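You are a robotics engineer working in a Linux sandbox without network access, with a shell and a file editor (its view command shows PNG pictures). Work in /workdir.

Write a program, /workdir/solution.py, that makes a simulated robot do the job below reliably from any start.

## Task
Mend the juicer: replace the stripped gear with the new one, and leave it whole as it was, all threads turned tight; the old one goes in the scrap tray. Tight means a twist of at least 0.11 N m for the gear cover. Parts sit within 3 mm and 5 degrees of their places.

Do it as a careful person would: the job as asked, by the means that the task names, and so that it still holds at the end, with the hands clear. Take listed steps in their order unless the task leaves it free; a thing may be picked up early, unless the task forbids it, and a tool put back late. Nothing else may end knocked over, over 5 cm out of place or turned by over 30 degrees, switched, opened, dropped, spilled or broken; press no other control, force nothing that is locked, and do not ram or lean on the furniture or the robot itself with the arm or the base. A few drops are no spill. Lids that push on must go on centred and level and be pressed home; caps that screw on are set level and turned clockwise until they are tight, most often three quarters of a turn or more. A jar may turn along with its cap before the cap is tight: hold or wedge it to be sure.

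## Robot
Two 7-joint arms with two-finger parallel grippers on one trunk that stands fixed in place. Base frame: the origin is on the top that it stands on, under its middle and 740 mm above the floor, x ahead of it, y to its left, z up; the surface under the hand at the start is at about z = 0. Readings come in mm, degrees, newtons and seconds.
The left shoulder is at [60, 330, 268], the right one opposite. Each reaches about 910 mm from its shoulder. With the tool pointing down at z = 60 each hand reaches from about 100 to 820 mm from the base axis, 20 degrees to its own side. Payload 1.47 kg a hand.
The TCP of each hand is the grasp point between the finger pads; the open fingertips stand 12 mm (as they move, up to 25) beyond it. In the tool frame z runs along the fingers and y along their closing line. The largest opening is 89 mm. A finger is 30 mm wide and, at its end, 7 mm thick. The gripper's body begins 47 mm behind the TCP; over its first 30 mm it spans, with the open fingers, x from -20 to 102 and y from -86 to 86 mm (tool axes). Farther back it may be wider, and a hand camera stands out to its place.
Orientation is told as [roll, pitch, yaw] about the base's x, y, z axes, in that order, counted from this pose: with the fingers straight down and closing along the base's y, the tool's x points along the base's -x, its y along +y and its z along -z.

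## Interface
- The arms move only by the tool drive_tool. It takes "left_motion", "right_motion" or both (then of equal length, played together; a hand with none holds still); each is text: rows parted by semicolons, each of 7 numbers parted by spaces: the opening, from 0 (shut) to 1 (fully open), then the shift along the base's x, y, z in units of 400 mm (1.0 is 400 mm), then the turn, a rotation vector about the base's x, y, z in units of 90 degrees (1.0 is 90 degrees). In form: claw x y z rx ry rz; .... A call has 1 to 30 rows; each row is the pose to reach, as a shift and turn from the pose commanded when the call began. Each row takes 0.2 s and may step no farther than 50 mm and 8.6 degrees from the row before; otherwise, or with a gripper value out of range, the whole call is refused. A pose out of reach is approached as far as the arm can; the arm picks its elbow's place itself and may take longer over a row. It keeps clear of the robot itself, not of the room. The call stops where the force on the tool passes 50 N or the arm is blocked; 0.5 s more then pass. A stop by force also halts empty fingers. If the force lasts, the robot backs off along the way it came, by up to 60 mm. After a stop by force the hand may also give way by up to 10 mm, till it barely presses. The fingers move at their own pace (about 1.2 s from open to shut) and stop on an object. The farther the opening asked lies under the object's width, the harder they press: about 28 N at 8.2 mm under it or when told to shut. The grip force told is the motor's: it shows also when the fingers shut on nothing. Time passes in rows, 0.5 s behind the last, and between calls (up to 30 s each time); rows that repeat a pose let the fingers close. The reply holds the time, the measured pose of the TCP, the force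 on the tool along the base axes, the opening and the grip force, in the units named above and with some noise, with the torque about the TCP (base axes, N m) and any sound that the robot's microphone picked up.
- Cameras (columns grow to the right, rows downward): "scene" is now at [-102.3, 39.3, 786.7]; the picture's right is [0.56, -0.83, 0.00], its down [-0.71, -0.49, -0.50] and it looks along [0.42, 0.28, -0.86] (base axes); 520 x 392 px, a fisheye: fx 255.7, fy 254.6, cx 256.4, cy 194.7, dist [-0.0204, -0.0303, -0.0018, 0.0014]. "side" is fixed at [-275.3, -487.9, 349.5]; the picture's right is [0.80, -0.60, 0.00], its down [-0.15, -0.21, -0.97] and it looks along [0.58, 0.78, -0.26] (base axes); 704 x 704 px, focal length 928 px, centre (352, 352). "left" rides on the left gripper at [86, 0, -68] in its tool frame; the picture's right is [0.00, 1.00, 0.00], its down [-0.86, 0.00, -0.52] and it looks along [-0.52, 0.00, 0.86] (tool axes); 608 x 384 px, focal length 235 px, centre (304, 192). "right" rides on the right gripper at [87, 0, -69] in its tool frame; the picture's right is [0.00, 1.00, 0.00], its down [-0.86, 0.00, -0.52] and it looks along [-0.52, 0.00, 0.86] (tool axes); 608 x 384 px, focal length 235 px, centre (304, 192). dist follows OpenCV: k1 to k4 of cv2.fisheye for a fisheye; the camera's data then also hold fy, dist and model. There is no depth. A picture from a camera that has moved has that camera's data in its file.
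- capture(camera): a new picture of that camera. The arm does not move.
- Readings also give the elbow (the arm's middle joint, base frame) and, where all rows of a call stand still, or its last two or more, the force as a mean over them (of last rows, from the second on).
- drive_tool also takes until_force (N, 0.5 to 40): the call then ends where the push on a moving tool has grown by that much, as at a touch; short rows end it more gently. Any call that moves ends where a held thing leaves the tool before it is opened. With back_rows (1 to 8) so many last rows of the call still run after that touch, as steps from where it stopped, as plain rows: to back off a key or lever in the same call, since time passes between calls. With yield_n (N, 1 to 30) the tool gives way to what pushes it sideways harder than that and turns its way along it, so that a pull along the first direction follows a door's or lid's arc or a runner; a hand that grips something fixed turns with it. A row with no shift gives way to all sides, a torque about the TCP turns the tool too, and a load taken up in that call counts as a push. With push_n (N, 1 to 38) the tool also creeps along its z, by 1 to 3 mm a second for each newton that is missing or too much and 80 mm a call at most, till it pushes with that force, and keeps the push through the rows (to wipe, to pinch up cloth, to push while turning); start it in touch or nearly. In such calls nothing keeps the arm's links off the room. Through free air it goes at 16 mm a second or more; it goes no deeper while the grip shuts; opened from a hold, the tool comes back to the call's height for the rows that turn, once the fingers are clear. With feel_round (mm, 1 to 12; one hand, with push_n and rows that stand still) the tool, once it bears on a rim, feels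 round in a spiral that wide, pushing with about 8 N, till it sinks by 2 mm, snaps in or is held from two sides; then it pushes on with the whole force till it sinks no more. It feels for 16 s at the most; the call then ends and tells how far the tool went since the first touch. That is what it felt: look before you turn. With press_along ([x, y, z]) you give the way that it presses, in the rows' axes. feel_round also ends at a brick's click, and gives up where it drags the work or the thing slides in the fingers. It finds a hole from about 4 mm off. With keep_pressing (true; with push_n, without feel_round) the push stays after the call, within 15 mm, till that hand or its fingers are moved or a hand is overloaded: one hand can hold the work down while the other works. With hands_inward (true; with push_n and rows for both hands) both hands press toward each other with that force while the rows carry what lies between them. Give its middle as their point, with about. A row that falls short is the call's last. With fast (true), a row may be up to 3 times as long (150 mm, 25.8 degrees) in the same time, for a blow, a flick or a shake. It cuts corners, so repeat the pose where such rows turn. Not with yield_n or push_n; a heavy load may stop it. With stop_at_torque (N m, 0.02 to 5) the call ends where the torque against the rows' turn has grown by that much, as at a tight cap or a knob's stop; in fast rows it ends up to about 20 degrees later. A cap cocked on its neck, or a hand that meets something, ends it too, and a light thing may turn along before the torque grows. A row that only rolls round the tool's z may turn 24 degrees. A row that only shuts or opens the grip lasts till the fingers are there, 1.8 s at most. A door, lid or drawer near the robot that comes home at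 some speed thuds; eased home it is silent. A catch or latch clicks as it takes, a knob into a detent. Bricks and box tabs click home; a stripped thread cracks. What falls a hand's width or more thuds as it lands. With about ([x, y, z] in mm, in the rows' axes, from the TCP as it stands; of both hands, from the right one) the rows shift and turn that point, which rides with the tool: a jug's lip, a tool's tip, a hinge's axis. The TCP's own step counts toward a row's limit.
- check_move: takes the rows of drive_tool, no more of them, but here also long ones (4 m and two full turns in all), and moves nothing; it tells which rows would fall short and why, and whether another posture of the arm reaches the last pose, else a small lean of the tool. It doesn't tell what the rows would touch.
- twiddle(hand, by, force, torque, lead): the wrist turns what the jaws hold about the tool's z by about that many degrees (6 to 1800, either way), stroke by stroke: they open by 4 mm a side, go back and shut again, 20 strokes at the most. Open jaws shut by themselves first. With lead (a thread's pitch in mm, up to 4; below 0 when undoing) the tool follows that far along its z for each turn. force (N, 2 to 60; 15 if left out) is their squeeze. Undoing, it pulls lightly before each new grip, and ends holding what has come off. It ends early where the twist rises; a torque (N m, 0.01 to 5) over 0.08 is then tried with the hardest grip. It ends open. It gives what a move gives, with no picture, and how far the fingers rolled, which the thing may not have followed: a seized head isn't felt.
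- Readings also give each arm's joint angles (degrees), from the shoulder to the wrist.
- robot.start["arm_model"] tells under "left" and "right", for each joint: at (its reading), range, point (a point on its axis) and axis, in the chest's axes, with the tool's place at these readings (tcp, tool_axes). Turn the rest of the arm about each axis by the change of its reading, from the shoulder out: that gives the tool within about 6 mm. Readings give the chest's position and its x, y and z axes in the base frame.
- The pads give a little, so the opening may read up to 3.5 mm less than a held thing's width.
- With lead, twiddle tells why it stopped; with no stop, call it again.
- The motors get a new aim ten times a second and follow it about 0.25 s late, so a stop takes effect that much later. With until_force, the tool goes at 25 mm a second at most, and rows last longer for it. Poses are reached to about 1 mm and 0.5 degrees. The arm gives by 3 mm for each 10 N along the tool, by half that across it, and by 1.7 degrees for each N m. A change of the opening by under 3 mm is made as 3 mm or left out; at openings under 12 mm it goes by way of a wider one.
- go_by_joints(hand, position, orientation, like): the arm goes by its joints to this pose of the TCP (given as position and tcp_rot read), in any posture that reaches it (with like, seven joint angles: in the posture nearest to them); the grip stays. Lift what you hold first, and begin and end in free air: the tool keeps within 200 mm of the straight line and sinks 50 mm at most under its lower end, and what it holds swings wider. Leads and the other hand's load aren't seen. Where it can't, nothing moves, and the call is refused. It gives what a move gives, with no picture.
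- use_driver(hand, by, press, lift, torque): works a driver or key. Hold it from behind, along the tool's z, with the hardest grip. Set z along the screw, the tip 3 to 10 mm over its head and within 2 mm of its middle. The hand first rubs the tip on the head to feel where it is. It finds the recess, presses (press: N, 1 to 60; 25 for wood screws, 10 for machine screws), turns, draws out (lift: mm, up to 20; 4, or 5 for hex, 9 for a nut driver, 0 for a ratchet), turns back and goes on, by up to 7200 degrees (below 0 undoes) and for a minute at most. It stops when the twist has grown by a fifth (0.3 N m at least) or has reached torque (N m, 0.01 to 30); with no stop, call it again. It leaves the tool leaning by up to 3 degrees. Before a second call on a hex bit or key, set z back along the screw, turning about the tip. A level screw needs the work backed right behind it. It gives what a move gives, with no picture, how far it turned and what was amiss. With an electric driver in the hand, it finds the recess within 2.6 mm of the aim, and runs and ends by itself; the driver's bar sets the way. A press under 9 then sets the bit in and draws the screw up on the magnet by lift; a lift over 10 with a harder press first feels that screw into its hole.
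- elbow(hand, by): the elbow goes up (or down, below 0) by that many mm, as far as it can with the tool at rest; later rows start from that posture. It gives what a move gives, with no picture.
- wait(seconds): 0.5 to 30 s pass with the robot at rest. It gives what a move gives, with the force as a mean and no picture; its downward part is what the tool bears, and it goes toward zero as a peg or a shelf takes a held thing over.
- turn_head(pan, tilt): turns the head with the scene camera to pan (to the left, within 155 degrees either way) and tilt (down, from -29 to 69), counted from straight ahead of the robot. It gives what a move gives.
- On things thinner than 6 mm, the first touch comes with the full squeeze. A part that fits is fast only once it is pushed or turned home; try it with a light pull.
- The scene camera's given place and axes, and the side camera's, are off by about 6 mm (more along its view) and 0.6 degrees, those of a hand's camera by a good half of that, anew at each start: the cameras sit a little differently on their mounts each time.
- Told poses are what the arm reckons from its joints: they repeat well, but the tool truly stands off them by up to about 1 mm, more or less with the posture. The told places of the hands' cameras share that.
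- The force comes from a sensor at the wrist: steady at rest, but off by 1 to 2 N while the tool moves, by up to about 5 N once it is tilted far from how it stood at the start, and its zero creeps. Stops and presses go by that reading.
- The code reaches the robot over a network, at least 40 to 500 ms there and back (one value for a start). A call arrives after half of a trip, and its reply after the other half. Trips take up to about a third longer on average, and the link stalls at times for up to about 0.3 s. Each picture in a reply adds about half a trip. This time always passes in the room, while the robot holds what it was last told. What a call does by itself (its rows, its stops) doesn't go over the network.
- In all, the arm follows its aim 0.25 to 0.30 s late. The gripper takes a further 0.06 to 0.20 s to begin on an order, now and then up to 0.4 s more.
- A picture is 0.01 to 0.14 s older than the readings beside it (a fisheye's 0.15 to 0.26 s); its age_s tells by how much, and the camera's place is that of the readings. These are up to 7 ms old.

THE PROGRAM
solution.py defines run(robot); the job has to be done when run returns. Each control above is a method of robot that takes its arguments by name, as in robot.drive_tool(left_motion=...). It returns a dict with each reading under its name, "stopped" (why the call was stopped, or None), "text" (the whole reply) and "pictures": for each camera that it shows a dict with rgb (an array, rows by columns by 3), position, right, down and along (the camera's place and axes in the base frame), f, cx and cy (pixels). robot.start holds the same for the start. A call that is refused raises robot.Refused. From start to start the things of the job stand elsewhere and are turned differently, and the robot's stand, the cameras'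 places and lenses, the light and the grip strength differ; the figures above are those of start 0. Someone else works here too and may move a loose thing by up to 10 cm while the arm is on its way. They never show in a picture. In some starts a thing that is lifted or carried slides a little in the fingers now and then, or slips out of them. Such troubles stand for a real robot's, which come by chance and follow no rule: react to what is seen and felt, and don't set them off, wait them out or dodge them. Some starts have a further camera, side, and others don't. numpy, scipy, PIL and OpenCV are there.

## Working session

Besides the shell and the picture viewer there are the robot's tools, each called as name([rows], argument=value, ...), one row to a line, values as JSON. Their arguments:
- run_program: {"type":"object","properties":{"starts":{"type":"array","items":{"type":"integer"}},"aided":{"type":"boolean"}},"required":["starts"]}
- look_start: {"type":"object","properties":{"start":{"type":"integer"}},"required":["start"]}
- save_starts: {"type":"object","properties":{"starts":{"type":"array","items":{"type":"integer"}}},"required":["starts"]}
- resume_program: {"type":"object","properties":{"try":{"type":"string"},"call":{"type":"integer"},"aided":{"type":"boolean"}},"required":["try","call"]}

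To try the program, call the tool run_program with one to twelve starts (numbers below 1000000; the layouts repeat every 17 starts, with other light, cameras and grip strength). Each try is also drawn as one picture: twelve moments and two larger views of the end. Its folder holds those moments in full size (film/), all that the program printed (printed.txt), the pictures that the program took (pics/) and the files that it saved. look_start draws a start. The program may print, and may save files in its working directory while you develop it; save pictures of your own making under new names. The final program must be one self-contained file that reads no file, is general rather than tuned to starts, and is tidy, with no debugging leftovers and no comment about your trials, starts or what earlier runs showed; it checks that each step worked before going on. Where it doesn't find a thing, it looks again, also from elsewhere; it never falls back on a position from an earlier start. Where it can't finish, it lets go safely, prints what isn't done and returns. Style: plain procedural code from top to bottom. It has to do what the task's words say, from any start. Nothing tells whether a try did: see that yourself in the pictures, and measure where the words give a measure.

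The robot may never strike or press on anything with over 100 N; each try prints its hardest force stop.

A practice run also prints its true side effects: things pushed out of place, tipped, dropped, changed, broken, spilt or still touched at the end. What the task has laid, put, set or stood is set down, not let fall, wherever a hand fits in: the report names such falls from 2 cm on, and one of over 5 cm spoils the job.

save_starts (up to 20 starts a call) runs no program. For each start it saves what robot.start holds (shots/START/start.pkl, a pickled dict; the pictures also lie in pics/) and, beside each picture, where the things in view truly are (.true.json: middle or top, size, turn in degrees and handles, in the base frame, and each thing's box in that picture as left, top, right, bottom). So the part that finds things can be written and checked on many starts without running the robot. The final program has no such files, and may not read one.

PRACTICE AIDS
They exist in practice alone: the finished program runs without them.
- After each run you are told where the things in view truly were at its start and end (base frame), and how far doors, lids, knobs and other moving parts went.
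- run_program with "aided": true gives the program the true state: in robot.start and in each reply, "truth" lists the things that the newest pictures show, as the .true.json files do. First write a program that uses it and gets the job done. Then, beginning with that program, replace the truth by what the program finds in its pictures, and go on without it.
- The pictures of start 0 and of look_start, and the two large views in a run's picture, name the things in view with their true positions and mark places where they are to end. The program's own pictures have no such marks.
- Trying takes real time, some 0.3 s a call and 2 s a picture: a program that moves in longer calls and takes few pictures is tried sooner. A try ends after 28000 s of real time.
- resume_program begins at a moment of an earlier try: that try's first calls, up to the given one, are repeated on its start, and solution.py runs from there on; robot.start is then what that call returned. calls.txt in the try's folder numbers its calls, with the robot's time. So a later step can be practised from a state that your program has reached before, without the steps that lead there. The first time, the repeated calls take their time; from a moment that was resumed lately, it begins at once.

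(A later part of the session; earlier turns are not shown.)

```bash
cd /workdir && cat src/20_vision.py
```

```text
# ---------------------------------------------------------------- pictures

def make_view(picture, camera):
    """A picture with its camera's pose, its colours sorted into kinds and the fingers blanked."""
    u, _, vt = np.linalg.svd(np.array([picture['right'], picture['down'], picture['along']], float))
    rgb = np.asarray(picture['rgb'], np.float32)
    view = dict(picture, camera=camera, rgb=rgb, axes=u @ vt, at=np.array(picture['position'], float))
    view['clear'] = np.ones(rgb.shape[:2], np.uint8)
    if camera != 'scene':
        opening = NOW[camera + '_width']
        tip = fingertip(opening)
        for side in (-1, 1):
            corners = [(x, side * (opening / 2 + y), z) for x in (-18, 18)
                       for y, z in ((-2, tip + 3), (11, tip + 3), (-2, -30), (22, -20), (55, -47))]
            place, turn = tool_pose(camera)
            blank(view, place + np.array(corners) @ turn.T)
        view['clear'][-14:] = 0
    sort_colours(view)
    return view


def blank(view, points):
    """Marks what lies behind the convex body with these corners as not seen."""
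    pixels = np.clip(project(view, points), -2000, 2000).astype(np.int32)
    cv2.fillConvexPoly(view['clear'], cv2.convexHull(pixels), 0)


def sort_colours(view):
    """Colours are judged against the table's own, which takes out the light and the camera's cast."""
    smooth = cv2.GaussianBlur(view['rgb'], (0, 0), 1.0)
    logs = np.log(smooth + 4)
    tint = np.dstack([logs[..., 1] - logs[..., 0], logs[..., 1] - logs[..., 2], logs.mean(2)])
    lit = smooth[..., 1] > 16
    green = (tint[..., 0] + tint[..., 1]) / 2
    likely = (smooth[..., 1] > 30) & (tint[..., 0] > -0.12) & (abs(tint[..., 0] - tint[..., 1]) < 0.35)
    level = np.percentile(green[likely], 92) if likely.any() else 0.15
    for _ in range(4):
        cloth = likely & (abs(green - level) < 0.04)
        level = green[cloth].mean() if cloth.any() else level
    table = np.median(tint[cloth], axis=0) if cloth.any() else np.array([0.1, 0.2, 4.5])
    red, blue, light = np.moveaxis(tint - table, 2, 0)
    bare = lit & (red + blue > -0.11) & (red > -0.09) & (red < 0.16) & (blue < 0.16)
    grey = ~bare & (abs(red + 0.14) < 0.17) & (abs(blue + 0.08) < 0.2)
    view['tint'] = np.dstack([red, blue, light])  #DEV
    warm = blue > 0.04 + 0.6 * np.maximum(-red - 0.5, 0)
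    view['is'] = {'table': bare, 'orange': lit & (red < -0.32) & warm,
                  'red': lit & (red < -0.45) & ~warm, 'yellow': lit & (red < -0.2) & (blue > 0.14),
                  'grey': grey, 'white': grey & (light > 0.1), 'dark': ~bare & (light < 0.15) & (red > -0.35)}


def project(view, points, mount=None):
    """Pixels of points in the base frame; mount is the camera's offset and turn on its mount."""
    mount = MOUNT[view['camera']] if mount is None else mount
    local = ((points - view['at']) @ view['axes'].T - mount[:3]) @ cv2.Rodrigues(np.radians(mount[3:]))[0]
    depth = np.maximum(local[..., 2], 1.0)
    x, y = local[..., 0] / depth, local[..., 1] / depth
    if view.get('model') == 'fisheye':
        radius = np.hypot(x, y) + 1e-9
        angle = np.arctan(radius)
        scale = angle * (1 + sum(k * angle ** (2 * i + 2) for i, k in enumerate(view['dist']))) / radius
        scale = np.where(angle < 1.15, scale, 1e3)
        x, y = x * scale, y * scale
    pixels = np.stack([view['cx'] + view['f'] * x, view['cy'] + view.get('fy', view['f']) * y], -1) - 0.5
    return np.where(local[..., 2:] > 1.0, pixels, -1e4)


def sample(image, pixels, method=cv2.INTER_LINEAR):
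    """The image's values at a two-dimensional array of pixels; zero outside it."""
    pixels = np.clip(pixels, -1e4, 1e4).astype(np.float32)
    return cv2.remap(image.astype(np.float32), pixels[..., 0], pixels[..., 1], method)


def plane(centre, span, step, z):
    """A square grid of points on a level plane."""
    ticks = np.arange(-round(span / step), round(span / step) + 1) * step
    x, y = np.meshgrid(centre[0] + ticks, centre[1] + ticks, indexing='ij')
    return np.dstack([x, y, np.full(x.shape, float(z))])


def ring(radius, z, count=72):
    angles = np.linspace(0, 2 * np.pi, count, endpoint=False)
    return np.c_[radius * np.cos(angles), radius * np.sin(angles), np.full(count, float(z))]


def patches(view, colour, radius, z, centre, span, around=None):
    """Round patches of a colour on a level plane, best first, as (score, place).

    The score is the share of the colour inside, times the share of other colours (or of around) outside.
    """
    step = max(radius / 8, span / 220)
    grid = plane(centre, span + 1.6 * radius, step, z)
    pixels = project(view, grid)
    seen = sample(view['clear'], pixels)
    inner = sample(view['is'][colour], pixels) * seen
    outer = seen - inner if around is None else sample(view['is'][around], pixels) * seen
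    reach = np.linalg.norm(plane((0, 0), 1.6 * radius + 8, step, 0), axis=2)
    disc = (reach < 0.9 * radius) & (reach >= (0.55 * radius if colour == 'orange' else 0))
    band = (reach > 1.15 * radius + 2) & (reach < 1.5 * radius + 6)
    shares = []
    for layer, kernel in ((inner, disc), (outer, band)):
        kernel = (kernel / kernel.sum()).astype(np.float32)
        shares.append(cv2.filter2D(layer, -1, kernel) / np.maximum(cv2.filter2D(seen, -1, kernel), 0.6))
    score = cv2.GaussianBlur(shares[0] * shares[1], (0, 0), 1.5)
    score[np.linalg.norm(grid[..., :2] - centre[:2], axis=2) > span] = 0
    peaks = (score == ndimage.maximum_filter(score, int(2 * radius / step) | 1)) & (score > 0.2)
    return sorted(zip(score[peaks], grid[peaks]), key=lambda peak: -peak[0])


def outline(view, shape, foot):
    """Points on a part's visible contours (from its foot), their outward normals in the picture, and signs."""
    points, normals, signs = [], [], []
    for sign, rings in shape:
        body = np.vstack([ring(*each) for each in rings])
        pixels = project(view, foot + body)
        hull = cv2.convexHull(pixels.astype(np.float32), returnPoints=False)[:, 0]
        hull = np.r_[hull, hull[0]]
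        sides = np.diff(pixels[hull], axis=0)
        lengths = np.linalg.norm(sides, axis=1) + 1e-9
        walked = np.r_[0, np.cumsum(lengths)]
        count = int(np.clip(walked[-1] / 3, 12, 110))
        stops = (np.arange(count) + 0.5) / count * walked[-1]
        side = np.searchsorted(walked, stops) - 1
        share = ((stops - walked[side]) / lengths[side])[:, None]
        points.append(body[hull[side]] * (1 - share) + body[hull[side + 1]] * share)
        normals.append(np.c_[sides[side, 1], -sides[side, 0]] / lengths[side, None])
        signs.append(np.full(count, sign))
    return np.vstack(points), np.vstack(normals), np.concatenate(signs)


def edge_strength(view, pixels, normals, signs):
    """How strongly the picture changes along the normals: darker outward for sign 1, lighter for -1."""
    if 'slopes' not in view:
        smooth = np.sqrt(cv2.GaussianBlur(view['rgb'], (0, 0), 0.7) + 6)
        view['slopes'] = [cv2.Sobel(smooth, cv2.CV_32F, 1 - axis, axis, ksize=1) for axis in (0, 1)]
    change = sum(sample(view['slopes'][axis], pixels, cv2.INTER_CUBIC) * normals[:, None, None, axis]
                 for axis in (0, 1))
    signed = -change.mean(2) * signs[:, None]
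    either = np.sqrt((change ** 2).mean(2))
    return np.where(signs[:, None] == 0, either, np.maximum(signed, 0))


def edge_points(view, shape, foot, reach, mount=None):
    """The picture's edges near a part's contours: model points, normals, edge pixels, and how many were sought."""
    points, normals, signs = outline(view, shape, foot)
    pixels = project(view, foot + points, mount)
    offsets = np.arange(-reach - 0.5, reach + 0.51, 0.25)
    probes = pixels[:, None] + normals[:, None] * offsets[None, :, None]
    seen = sample(view['clear'], probes).min(1) > 0.99
    strength = edge_strength(view, probes, normals, signs)
    best = strength.argmax(1)
    good = seen & (best > 0) & (best < len(offsets) - 1) & (strength.max(1) > 0.15)
    before, at, after = (strength[good, best[good] + k] for k in (-1, 0, 1))
    shift = offsets[best[good]] + 0.125 * (before - after) / np.minimum(before - 2 * at + after, -1e-6)
    edges = pixels[good] + normals[good] * shift[:, None]
    return points[good], normals[good], edges, max(seen.sum(), 0.5 * len(seen))


def misfit(view, foot, edges, mount=None):
    points, normals, pixels, _ = edges
    return ((project(view, foot + points, mount) - pixels) * normals).sum(1)


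def fit_part(view, shape, foot, span=10.0, rise=0.0):
    """Fits a part's contours near a place, its height within about rise: (share of the contour found, foot)."""
    points, normals, signs = outline(view, shape, foot)
    best = -1
    for lift in np.arange(-(rise // 3), rise // 3 + 1) * 3:
        places = plane(foot, span, max(0.8, span / 14), foot[2] + lift).reshape(-1, 3)
        pixels = project(view, places[None] + points[:, None])
        support = np.tanh(edge_strength(view, pixels, normals, signs) / 0.8) * sample(view['clear'], pixels)
        if support.mean(0).max() > best:
            best, found = support.mean(0).max(), places[support.mean(0).argmax()]
    give = np.array([0.01, 0.01, 1 / max(rise, 0.01)])
    for reach in (2.5, 1.5):
        edges = edge_points(view, shape, found, reach)
        if len(edges[0]) < 12:
            return 0.0, found
        found = least_squares(lambda place: np.r_[misfit(view, place, edges), (place - foot) * give],
                              found, loss='soft_l1', f_scale=0.3).x
    return (abs(misfit(view, found, edges)) < 0.9).sum() / edges[3], found


def find_bore(view, foot, span):
    """Looks for the dark bore in a small gear's top: (how much darker it is than all round it, the gear's foot)."""
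    grid = plane(foot, span + 4, 0.25, foot[2] + BORE_HEIGHT)
    light = np.log(sample(cv2.GaussianBlur(view['rgb'].mean(2), (0, 0), 0.6), project(view, grid)) + 5)
    reach = np.linalg.norm(plane((0, 0), 4, 0.25, 0), axis=2)
    core, rim = reach < 1.5, abs(reach - 3.5) < 0.2
    inside = cv2.filter2D(light, -1, core / core.sum())
    depth = np.where(apart(grid, foot) < span, cv2.erode(light, rim.astype(np.uint8)) - inside, -1)
    near = apart(grid, grid.reshape(-1, 3)[depth.argmax()]) < 3
    weights = np.maximum(np.percentile(light[near], 60) - light, 0) * near + 1e-9 * near
    return depth.max(), at_height((grid * weights[..., None]).sum((0, 1)) / weights.sum(), foot[2])


def fit_gear(view, foot, span):
    """Fits a small gear near a place: (share of its rim that stands out, foot)."""
    depth, foot = find_bore(view, foot, span)
    inner, outer = (np.log(sample(view['rgb'], project(view, foot + ring(radius, z))[None])[0] + 5)
                    for radius, z in ((13, 6), (21, 3)))
    return (abs(inner - outer).max(1) > 0.15).mean() * (depth > 0.06), foot
```

```bash
cd /workdir && cat src/30_room.py src/40_finding.py
```

```text
# ---------------------------------------------------------------- free space

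def carve(view):
    """Nothing stands in a line of sight that ends on bare table: that bounds the height of things under it."""
    bare = cv2.morphologyEx(view['is']['table'] * view['clear'], cv2.MORPH_OPEN, np.ones((3, 3), np.uint8))
    pieces, _ = ndimage.label(bare)
    bare = bare * (np.bincount(pieces.ravel())[pieces] > 400)
    for z in LEVELS[:-1]:
        if z < view['at'][2] - 20:
            free = sample(bare, project(view, ROOM['grid'] + [0, 0, z])) > 0.99
            ROOM['top'][free] = np.minimum(ROOM['top'][free], z)
    ROOM.pop('gaps', None)


def signed_distance(free):
    inside, outside = (cv2.distanceTransform(side.astype(np.uint8), cv2.DIST_L2, 5) for side in (free, ~free))
    return np.clip(inside - outside, -200, 200) * CELL


def room_gaps():
    """For each level, the distance to things that may be taller; last, the distance to the table's edge."""
    if 'gaps' not in ROOM:
        top = ROOM['top']
        pieces, count = ndimage.label(top == 0)
        large = np.flatnonzero(np.bincount(pieces.ravel())[1:] * CELL ** 2 > 15000) + 1
        table = np.zeros(top.shape, np.uint8)
        if len(large):
            corners = np.argwhere(np.isin(pieces, large))[:, ::-1].astype(np.int32)
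            cv2.fillConvexPoly(table, cv2.convexHull(corners), 1)
        table, known = table > 0, np.zeros(top.shape, bool)
        for place, radius in ROOM['known']:
            known |= apart(ROOM['grid'], place) < radius
        layers = [((top == 0) | known) & table] + [(top <= z) | known | ~table for z in LEVELS[1:]] + [table]
        ROOM['gaps'] = np.array([signed_distance(layer) for layer in layers])
    return ROOM['gaps']


def gap_at(layer, points):
    cells = np.round((points[..., :2] - ROOM['grid'][0, 0, :2]) / CELL).astype(int).clip(0, len(ROOM['grid']) - 1)
    return room_gaps()[layer, cells[..., 0], cells[..., 1]]


def clearance(points, ignore=()):
    """The level distance from points to the nearest thing that may reach up to them."""
    gap = gap_at(np.searchsorted(LEVELS, points[..., 2], 'right').clip(1, len(LEVELS)) - 1, points)
    posts = [(place, PARTS[name]['radius'], place[2] + PARTS[name]['height'] + 10)
             for name, place in PLACES.items() if name not in ignore and name != HELD.get('name')]
    if 'handle' in JOB and 'jug' in PLACES and 'jug' not in ignore and HELD.get('name') != 'jug':
        posts += [(PLACES['jug'] + out * heading(JOB['handle']), 16, PLACES['jug'][2] + 60)
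                  for out in (HANDLE_GRIP, -SPOUT)]
    pan = heading(NOW['head pan, tilt'][0])
    posts += [(np.zeros(3), 50, 75), (55 * pan, 32, 110), (-75 * pan, 40, 110), (-15 * pan, 35, np.inf)]
    posts += [(shoulder, 70, np.inf) for shoulder in SHOULDER.values()]
    for place, radius, top in posts:
        gap = np.where(points[..., 2] < top, np.minimum(gap, apart(points, place) - radius), gap)
    return gap


def tool_points(places, yaws, points):
    """Where points given in tool axes lie with the hand at these poses."""
    x, y, z = (np.array(points, float) @ orientation(0, AIM[NOW['hand']]['pitch'], 0).T).T
    cos, sin = np.cos(np.radians(yaws))[..., None], np.sin(np.radians(yaws))[..., None]
    return places[..., None, :] + np.stack(np.broadcast_arrays(x * cos - y * sin, x * sin + y * cos, z), -1)


def hand_discs(places, yaws, opening):
    """The underside of the hand, and of what it holds, at these poses: middles of level discs, and radii."""
    discs = [(0, 0, -47, 50), (55, 0, -47, 25), (82, 0, -47, 25), (0, 0, -150, 50), (0, 0, -250, 50)]
    for side in (-1, 1):
        discs += [(0, side * (opening / 2 + 3), fingertip(opening), 17), (0, side * (opening / 2 + 24), -15, 20)]
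    if HELD:
        discs.append((*HELD['foot'] + [0, 0, SLIDE], PARTS[HELD['name']]['radius']))
    if HELD.get('name') == 'jug':
        discs.append((*HELD['foot'] + [np.sign(HELD['foot'][0]) * SPOUT, 0, SLIDE - 30], 16))
    discs = np.array(discs, float)
    return tool_points(places, yaws, discs[:, :3]), discs[:, 3]


def hand_clearance(places, yaws, opening, ignore=()):
    middles, radii = hand_discs(places, yaws, opening)
    return (clearance(middles, ignore) - radii).min(-1)


def pose_cost(places, yaws, opening, ignore=()):
    """How unfit these poses are: near things or the other arm, over the table's edge, far round or far out."""
    hand = NOW['hand']
    middles, radii = hand_discs(places, yaws, opening)
    near = np.maximum(25 - hand_clearance(places, yaws, opening, ignore), 0)
    over = np.maximum(20 - (gap_at(-1, middles) - radii).min(-1), 0)
    body = tool_points(places, yaws, [(0, -86, -60), (0, 86, -60), (102, 0, -60), (0, 0, -250)])
    cramped = np.maximum(150 - apart(body, SHOULDER[other_hand()]), 0).sum(-1)
    twist = abs(wrist_angle(hand, places, yaws))
    stretch = np.maximum(places[:, 2] - highest_reach(hand, body[:, 3]), 0)
    costs = near + near ** 2 / 10 + 0.4 * over + 0.5 * cramped + twist / 30 + np.maximum(twist - 140, 0) + 5 * stretch
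    for pitch, place, yaw in AIM[hand]['beyond reach']:
        costs += 500 * (pitch == AIM[hand]['pitch']) * (apart(places, place) < 60) * (abs(wrap(yaws - yaw)) < 25)
    return np.where(near < 60, costs, np.inf)


def highest_reach(hand, place):
    return 21 + np.sqrt(np.maximum(640 ** 2 - (apart(place, SHOULDER[hand]) - 76) ** 2, 0))


def route(place, yaw, opening):
    """Stops that lead to a pose over the things between. A held part is carried no higher than need be."""
    hand = NOW['hand']
    here, yaw_here = AIM[hand]['place'], AIM[hand]['yaw']
    yaw = unwound(hand, place, yaw)
    legs = int(np.clip(np.ceil(max(apart(here, place) / 32, abs(yaw - yaw_here) / 22)), 1, 10))
    line, yaws = np.linspace(here, place, 4 * legs + 1), np.linspace(yaw_here, yaw, 4 * legs + 1)
    lowest = min(here[2], place[2])
    heights = np.arange(lowest, max(lowest, min(highest_reach(hand, line).min(), 380)) + 1, 8)
    ways = np.array([line * [1, 1, 0] + [0, 0, z] for z in heights])
    gaps = hand_clearance(ways, yaws, max(opening, AIM[hand]['opening']))
    needed = heights[np.argmax(gaps >= np.minimum(gaps.max(0) - 2, 14), axis=0)]
    needed = ndimage.maximum_filter1d(needed, 9)[::4]
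    if not HELD:
        needed = np.maximum(needed, line[::4, 2])
    needed = np.minimum(np.maximum.accumulate(needed), np.maximum.accumulate(needed[::-1])[::-1])
    needed[[0, -1]] = np.maximum(needed[[0, -1]], line[[0, -1], 2])
    return [(at_height(stop, z), turn) for stop, z, turn in zip(line[::4], needed, yaws[::4])] + [(place, yaw)]


def hand_opening():
    return PARTS[HELD['name']]['width'] if HELD else AIM[NOW['hand']]['opening']


def note_beyond_reach(place, yaw):
    aim = AIM[NOW['hand']]
    aim['beyond reach'].append((aim['pitch'], place, yaw))


def hard_to_reach(places, margin=0.0):
    """Whether the working hand has to lean to get down at these places."""
    hand = NOW['hand']
    refusals = sum(apart(places, where) < 20 + margin for pitch, where, _ in AIM[hand]['beyond reach'] if not pitch)
    return ((apart(places, SHOULDER[other_hand()]) < 170 + margin) | (apart(places, SHOULDER[hand]) > 680 - margin)
            | (refusals > 1))


def back_off():
    """Moves a hand that is near the other arm's shoulder straight away from it, if that way is free."""
    aim, shoulder = AIM[NOW['hand']], SHOULDER[other_hand()]
    for rise in (0, 40):
        way = np.linspace(aim['place'], aim['place'] + at_height(70 * heading(bearing(shoulder, aim['place'])), rise), 8)
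        gaps = hand_clearance(way + [0, 0, SLIDE if HELD else 0], np.array(aim['yaw']), hand_opening())
        if apart(aim['place'], shoulder) < 240 and gaps.min() > min(gaps[0], 0) - 2:
            drive([(way[-1], aim['yaw'])])
            return


def travel(place, yaw, opening=None, leeway=0.0):
    """Brings the working hand to a pose, or within leeway of it, over whatever lies between."""
    stopped = drive(route(place, yaw, opening or hand_opening()), opening)
    if stopped == 'out of reach':
        if np.linalg.norm(AIM[NOW['hand']]['place'] - place) < leeway:
            return
        note_beyond_reach(place, yaw)
        back_off()
    if stopped:
        raise Trouble('the hand was stopped on its way: ' + stopped)


def turning_cost(yaws, liked):
    turns = abs(wrap(yaws - liked))
    return turns / 25 + 3 * (turns > 1)


def choose_pose(options, over, opening, ignore=(), extra_cost=0.0):
    """The best of these (place, yaw) that the arm can come down to from that height, or None."""
    places, yaws = (np.array(column, float) for column in zip(*options))
    costs = pose_cost(places, yaws, opening, ignore) + extra_cost
    for _ in range(6):
        best = np.argmin(costs)
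        if not np.isfinite(costs[best]):
            break
        stops = route(at_height(places[best], over or places[best][2]), yaws[best], opening)
        if first_refused(stops + [(places[best], stops[-1][1])], opening) is None:
            return places[best], yaws[best]
        costs[(apart(places, places[best]) < 60) & (abs(wrap(yaws - yaws[best])) < 25)] = np.inf
    return None


def draw_back():
    """Draws the hand into open space before the arm's shoulder: first straight, then turning."""
    hand = NOW['hand']
    aim = AIM[hand]
    middle = (aim['place'] + SHOULDER[hand] + 420 * heading(INWARD[hand] * 40)) / 2
    middle = at_height(middle, max(hand_height(), 280))
    back_off()
    drive(route(middle, aim['yaw'], hand_opening()))
    drive([(aim['place'], unwound(hand, middle, bearing(SHOULDER[hand], middle) + 180))])


def clear_the_way(place):
    """Turns the head's foot away from a place near it, and draws the hand back."""
    draw_back()
    side = bearing(np.zeros(3), place)
    if apart(place, np.zeros(3)) < 220 and abs(wrap(side - NOW['head pan, tilt'][0])) < 65:
        order('turn_head', pan=float(side - np.sign(side) * 75), tilt=60.0)


def lean_to(pitch):
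    if AIM[NOW['hand']]['pitch'] != pitch:
        draw_back()
        set_pitch(pitch)


def reach_pose(options, over, opening, ignore=(), extra_cost=0.0):
    """Like choose_pose, but makes room if there is no way at first."""
    pose = choose_pose(options, over, opening, ignore, extra_cost)
    if pose is None:
        clear_the_way(options[0][0])
        pose = choose_pose(options, over, opening, ignore, extra_cost)
    if pose is None:
        note_beyond_reach(*options[0])
        raise Trouble('the hand cannot get there')
    return pose


def hand_place(foot, yaw):
    """Where the TCP has to be for the held part's foot to be at this place."""
    return foot - orientation(0, AIM[NOW['hand']]['pitch'], yaw) @ HELD['foot']


def free_spots(name):
    """Poses that set the held part down on bare table, and what speaks against each."""
    hand, part = NOW['hand'], PARTS[name]
    feet = ROOM['grid'][::3, ::3].reshape(-1, 3)
    room = clearance(feet) - part['radius']
    for other, space in (('base', 85), ('new gear', 55), ('old gear', 55), ('tray', 75)):
        if other in PLACES and other != name:
            room = np.minimum(room, apart(feet, PLACES[other]) - space - part['radius'])
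    hands = SHOULDER if name in SMALL_GEARS or hand != JOB['main hand'] else [hand]
    reach = np.array([apart(feet, SHOULDER[each]) for each in hands])
    fit = (room > 6) & (reach > 260).all(0) & (reach < 640).all(0) & (feet[:, 0] > 60) & ~hard_to_reach(feet, 30)
    feet, room = feet[fit], room[fit]
    if not len(feet):
        raise Trouble('no bare table in reach for the ' + name)
    here = AIM[hand]['place']
    shares = np.linspace(0.15, 1, 18)[:, None]
    way = clearance(at_height(here, 190) + (feet - at_height(here, 0))[:, None] * shares, list(PLACES)).min(1)
    costs = (1.5 * np.maximum(30 - room, 0) + apart(feet, PLACES['base']) / 12
             + 0.6 * np.maximum(part['radius'] + 45 - way, 0) + 0.2 * np.maximum(130 - gap_at(-1, feet), 0))
    options, extra = [], []
    for i in np.argsort(costs)[:250]:
        for yaw in AIM[hand]['yaw'] + np.arange(-150, 181, 30):
            place = hand_place(feet[i], yaw)
            if 250 < apart(place, SHOULDER[hand]) < 640:
                options.append((place + [0, 0, 0.5], yaw))
                extra.append(costs[i] + abs(wrap(yaw - AIM[hand]['yaw'])) / 20)
    return options, np.array(extra)


def other_hand():
    return 'left' if NOW['hand'] == 'right' else 'right'


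def park(hand):
    """Lifts an arm high to its own side and turns its shoulder's housing away from the work."""
    working, NOW['hand'] = NOW.get('hand'), hand
    outward = -INWARD[hand] * bearing(SHOULDER[hand], AIM[hand]['place'])
    high = at_height(SHOULDER[hand] + 340 * heading(-INWARD[hand] * outward), 580)
    aim = AIM[hand]
    drive([(at_height(aim['place'], max(aim['place'][2], min(380, highest_reach(hand, aim['place'])))), aim['yaw']),
           (high, aim['yaw'])], pace=45)
    swings = np.arange(outward, 76, 5)
    tips = np.array([SHOULDER[hand] + 350 * heading(-INWARD[hand] * swing) for swing in swings]).reshape(-1, 3)
    outward = max(swings[(gap_at(-1, tips) > 90) | (swings < 15)], default=outward)
    wrist = np.clip(NOW[hand + '_joint angles'][6], -160, 160)
    go_to_posture(hand, [-150, 5, min(150 - outward, 170), 52, 0, 128, wrist])
    NOW['hand'] = working


def change_hands():
    """Parks the working arm and brings the other one out."""
    lean_to(0.0)
    park(NOW['hand'])
    hand = NOW['hand'] = other_hand()
    joints = NOW[hand + '_joint angles']
    go_to_posture(hand, [joints[0] + joints[2], -8, 0, 62, 0, 127, joints[6]])
    front = at_height(SHOULDER[hand] + 400 * heading(INWARD[hand] * 30), 380)
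    yaw = unwound(hand, front, bearing(SHOULDER[hand], front) + 180)
    drive([(at_height(front, 540), yaw), (front, yaw)], pace=45)


# ---------------------------------------------------------------- finding things

def held_foot():
    place, turn = tool_pose(NOW['hand'])
    return place + turn @ HELD['foot']


def look(camera=None):
    """A new view from a camera; that of the working hand if none is named."""
    camera = camera or NOW['hand']
    view = make_view(order('capture', camera=camera)['pictures'][camera], camera)
    if HELD and camera == NOW['hand']:
        part = PARTS[HELD['name']]
        blank(view, held_foot() + np.vstack([ring(part['radius'] + 8, z, 24) for z in (-8, part['height'])]))
    carve(view)
    return view


def look_from(place, yaw, offsets, opening=None):
    """A view from the first spot that the hand gets to of those at these offsets from place, along its yaw."""
    spots, width = [place + offset * heading(yaw) for offset in offsets], opening or hand_opening()
    spot = next((spot for spot in spots[:-1] if first_refused(route(spot, yaw, width), width) is None), spots[-1])
    travel(spot, yaw, opening, 30.0)
    return look()


def colour_share(view, colour, points):
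    """The share of these points, as far as they are seen, that have this colour."""
    pixels = project(view, points)[None]
    seen = sample(view['clear'], pixels)
    return (sample(view['is'][colour], pixels) * seen).sum() / max(seen.sum(), 1)


def sightings(view, name, foot_z, centre, span):
    """Places in a view that have the colour and size of a thing, best first, as (score, foot)."""
    colour, radius, z = PARTS[name]['patch']
    alone = foot_z < 40 and colour in ('white', 'grey', 'dark')
    found = patches(view, colour, radius, foot_z + z, centre, span, 'table' if alone else None)
    if name == 'jug' and 'cone' in BUILT:
        found = sorted(((score * (0.4 + colour_share(view, 'white', place + ring(10, 19))), place)
                        for score, place in found), key=lambda sighting: -sighting[0])
    return [(score, at_height(place, foot_z)) for score, place in found
            if min(apart(place, shoulder) for shoulder in SHOULDER.values()) > 100]


def fit_upright(view, name, guess):
    """Fits a part that stands upright near a place: (share of its contour found, foot)."""
    if name in SMALL_GEARS:
        share, foot = fit_gear(view, guess, 12.0)
        return share - 0.15, foot
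    share, foot = fit_part(view, PARTS[name]['shape'], guess, 12.0, 2.0 if MOUNT[view['camera']].any() else 9.0)
    return share, fit_part(view, PARTS[name]['shape'], at_height(foot, guess[2]), 3.0)[1]


def recognise(view, name, near, span=130.0, heights=None):
    """The foot of a part that stands upright within span of near, at its height or one of these; or None."""
    colour, radius, z = PARTS[name]['patch']
    marks = ring(59.3, 71.8) if name == 'jug' else ring(0.72 * radius, z)
    best, found = 0.45, None
    for height in heights or [near[2]]:
        for guess in [at_height(near, height)] + [foot for _, foot in sightings(view, name, height, near, span)[:3]]:
            share, foot = fit_upright(view, name, guess)
            if share > best and colour_share(view, colour, foot + marks) > 0.5:
                best, found = share, foot
            if best > 0.7:
                break
    return found


def pin_direction(view, base):
    """The way from the open juicer's axis to the small gear's pin, told by the brass pinion beside it; or None."""
    found = [place for _, place in patches(view, 'yellow', 4.6, 65, base, 45) if abs(apart(place, base) - 33.4) < 3]
    if len(found) != 1:
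        return None
    grid = plane(found[0], 7, 0.5, 65)
    brass = sample(view['is']['yellow'], project(view, grid)) * (apart(grid, found[0]) < 7)
    return bearing(base, (grid * brass[..., None]).sum((0, 1)) / brass.sum()) - PINION_ANGLE


def handle_direction(view, foot):
    """The way that the jug's handle points, or None. It is an orange bar with no orange beside or beyond it."""
    angles = np.arange(0, 360, 0.5)
    open_view = dict(view, clear=view['clear'].copy())
    blank(open_view, foot + np.vstack([ring(63, 51), ring(63, 73)]))
    orange = cv2.morphologyEx(view['is']['orange'].astype(np.uint8), cv2.MORPH_OPEN, np.ones((3, 3), np.uint8))
    shares = []
    for line in (HANDLE_LINE, ((108, 40), (111, 40), (114, 40))):
        pixels = project(view, foot + np.stack([ring(radius, z, len(angles)) for radius, z in line], 1))
        seen = sample(open_view['clear'], pixels)
        share = (sample(orange, pixels) * seen).sum(1) / np.maximum(seen.sum(1), 3)
        shares.append(ndimage.gaussian_filter1d(share, 2, mode='wrap'))
    bar, beyond = shares
    score = bar - (np.roll(bar, 17) + np.roll(bar, -17) + beyond) / 2
    peak = np.argmax(ndimage.uniform_filter1d(score, 9, mode='wrap'))
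    if score[peak] < 0.45:
        return None
    around = np.arange(peak - 16, peak + 17)
    weights = np.maximum(bar[around % len(angles)] - 0.3, 0)
    return wrap(0.5 * (around @ weights) / weights.sum())


def look_round():
    """Views from the next of some high places over the table."""
    hand = NOW['hand']
    swing, reach, pan = LOOKOUTS[ROOM['lookouts'] % len(LOOKOUTS)]
    ROOM['lookouts'] += 1
    place = at_height(SHOULDER[hand] + reach * heading(INWARD[hand] * swing), 380)
    if gap_at(-1, place) > 60 or swing > 0:
        drive(route(place, INWARD[hand] * swing + 180, hand_opening()))
    if ROOM['lookouts'] > 1:
        order('turn_head', pan=float(INWARD[hand] * pan), tilt=60.0)
    return [look('scene'), look()]


def missed_at(name, place):
    """Whether a close look has already shown that the thing is not at this place."""
    return any(name == sought and apart(place, where) < 40 for sought, where in ROOM['misses'])


def search(name, foot_z, views):
    """Looks for a thing all over the table, in these views and then from other places. Gives its rough foot."""
    others = [other for other in PLACES if other != name and not (name in BUILT and other in BUILT)]
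    for more in [views] + [None] * len(LOOKOUTS):
        found = [(score, foot) for view in more or look_round()
                 for score, foot in sightings(view, name, foot_z, np.array([300.0, 0.0, 0.0]), 520)
                 if score > 0.57 and gap_at(-1, foot) > 0 and not missed_at(name, foot)
                 and all(apart(foot, PLACES[other]) > 0.9 * PARTS[other]['radius'] for other in others)]
        if found:
            return max(found, key=lambda sighting: sighting[0])[1]
    ROOM['misses'].clear()
    raise Trouble('the %s is nowhere to be seen' % name)


def pile_of(name):
    """A part with all that stands in one pile with it."""
    if name == 'old gear' and apart(PLACES[name], PLACES['tray']) < 50:
        return [name, 'tray']
    return list(BUILT) if name in BUILT else [name]


def top_of(names):
    return max(PLACES[name][2] + PARTS[name]['height'] for name in names)


def look_height(name):
    """A height of the TCP from which a part is seen whole in front of the fingers."""
    return max(PLACES[name][2] + PARTS[name]['patch'][2] + 95, top_of(pile_of(name)) + 45, 160 if name in BUILT else 0)


def grip_height(name):
    lowest = COVER_GRIP if name == 'cover' and name in BUILT else 0
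    return max(PLACES[name][2] + PARTS[name]['grip'] + (4 if AIM[NOW['hand']]['pitch'] else 0), lowest)


def note_place(name, foot):
    """Notes where a part was seen. If the juicer was shifted, all that is on it went along."""
    if name in BUILT and name not in SMALL_GEARS and apart(foot, PLACES[name]) > 4:
        shift = at_height(foot - PLACES[name], 0)
        for each in BUILT:
            PLACES[each] = PLACES[each] + shift
    PLACES[name] = foot


def hover_over(name):
    """Brings the hand over a part, turned so that it has room to come down round it."""
    foot, opening, over = PLACES[name], PARTS[name]['opening'], look_height(name)
    lean_to(LEAN if name not in BUILT + ['jug'] and hard_to_reach(foot) else 0.0)
    pile = pile_of(name)
    liked = ROOM['yaws'].get(pile[0], AIM[NOW['hand']]['yaw'])
    yaws = liked + np.arange(0, 360, 15)
    low = at_height(foot, over if name in ('base', 'jug') else grip_height(name))
    _, yaw = reach_pose([(low, yaw) for yaw in yaws], over, opening, pile, turning_cost(yaws, liked))
    ROOM['yaws'][pile[0]] = yaw
    travel(at_height(foot, over), yaw, opening)


def examine(name):
    """Goes over a part and fixes its place by the hand's camera. Gives the view."""
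    hand = NOW['hand']
    for _ in range(4):
        hover_over(name)
        view = look()
        foot = recognise(view, name, PLACES[name])
        if foot is None:
            set_height(min(hand_height() + 110, highest_reach(hand, AIM[hand]['place'])))
            view, foot = None, recognise(look(), name, PLACES[name], 200)
        if foot is None:
            break
        note_place(name, foot)
        if view and apart(foot, AIM[hand]['place']) < 20:
            return view
    ROOM['misses'].append((name, PLACES[name]))
    raise Trouble('the %s is not where it was' % name)


def find_handle():
    """Looks straight down on the jug from several sides, till two views agree on which way its handle points."""
    foot, first, directions = PLACES['jug'], AIM[NOW['hand']]['yaw'], []
    for turn in (0, 70, -70, 140, -140):
        poses = [(at_height(foot + 60 * heading(yaw), look_height('jug') + rise), yaw)
                 for rise in (50, 0) for yaw in first + turn + np.arange(0, 360, 30)]
        costs = np.array([abs(wrap(yaw - first - turn)) / 8 - place[2] / 25 for place, yaw in poses])
        travel(*reach_pose(poses, None, hand_opening(), pile_of('jug'), costs))
        view = look()
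        direction = handle_direction(view, foot)
        if direction is not None:
            agreeing = [each for each in directions if abs(wrap(each - direction)) < 4]
            if agreeing:
                JOB['handle'] = direction + wrap(agreeing[0] - direction) / 2
                return view
            directions.append(direction)
    raise Trouble('the handle of the jug is not to be seen')


def landmarks(view, name, foot):
    """What a view shows of a part near a place, in the form of edge_points; None if it is not made out."""
    if name in SMALL_GEARS:
        share, seen = fit_gear(view, foot, 16.0)
        bore = np.tile([0.0, 0.0, BORE_HEIGHT], (20, 1))
        marks = bore, np.tile(np.eye(2), (10, 1)), project(view, seen + bore), len(bore)
    else:
        share, seen = fit_part(view, PARTS[name]['shape'], foot, 16.0, 9.0)
        marks = edge_points(view, PARTS[name]['shape'], seen, 2.0)
    return marks if share > 0.5 else None


def views_round(name):
    """Views of a part from several sides and heights."""
    hand = NOW['hand']
    foot, yaw, low = PLACES[name], AIM[hand]['yaw'], look_height(name)
    high = min(low + 70, highest_reach(hand, foot) - 5)
    turns = [turn for turn in (-100, -70, -40, 0, 40, 70, 100)
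             if turn == 0 or abs(wrist_angle(hand, foot, yaw) - turn) < 160
             and hand_clearance(at_height(foot, low), np.array(yaw + turn), 40, pile_of(name)) > 0]
    views = []
    for turn, z, aside in ((0, low, 0), (turns[0], low, 0), (turns[0] / 2, high, 35), (turns[-1] / 2, high, -35),
                           (turns[-1], low, 0)):
        drive([(at_height(foot + aside * heading(yaw + turn + 90), z), yaw + turn)])
        views.append(look())
    return views


def calibrate(name):
    """Finds how the hand's camera sits on its mount, from several views of one part."""
    hand = NOW['hand']
    give = np.r_[[0.2] * 3, [2.0] * 3, 0, 0]
    for _ in range(3):
        examine(name)
        views, z = views_round(name), PLACES[name][2]
        guess = np.r_[MOUNT[hand], PLACES[name][:2]]
        for _ in range(2):
            found = [(view, landmarks(view, name, at_height(guess[6:], z))) for view in views]
            found = [(view, marks) for view, marks in found if marks is not None]
            guess = least_squares(lambda x: np.concatenate(
                [misfit(view, at_height(x[6:], z), marks, x[:6]) for view, marks in found] + [x * give]),
                guess, loss='soft_l1', f_scale=0.3).x
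            MOUNT[hand] = guess[:6]
        foot = at_height(guess[6:], z)
        shares = [(abs(misfit(view, foot, marks)) < 0.9).sum() / marks[3] for view, marks in found]
        if len(shares) > 2 and min(shares) > 0.5:
            note_place(name, foot)
            return
        MOUNT[hand] = np.zeros(6)
    raise Trouble('the %s is not made out well enough from close by' % name)
```

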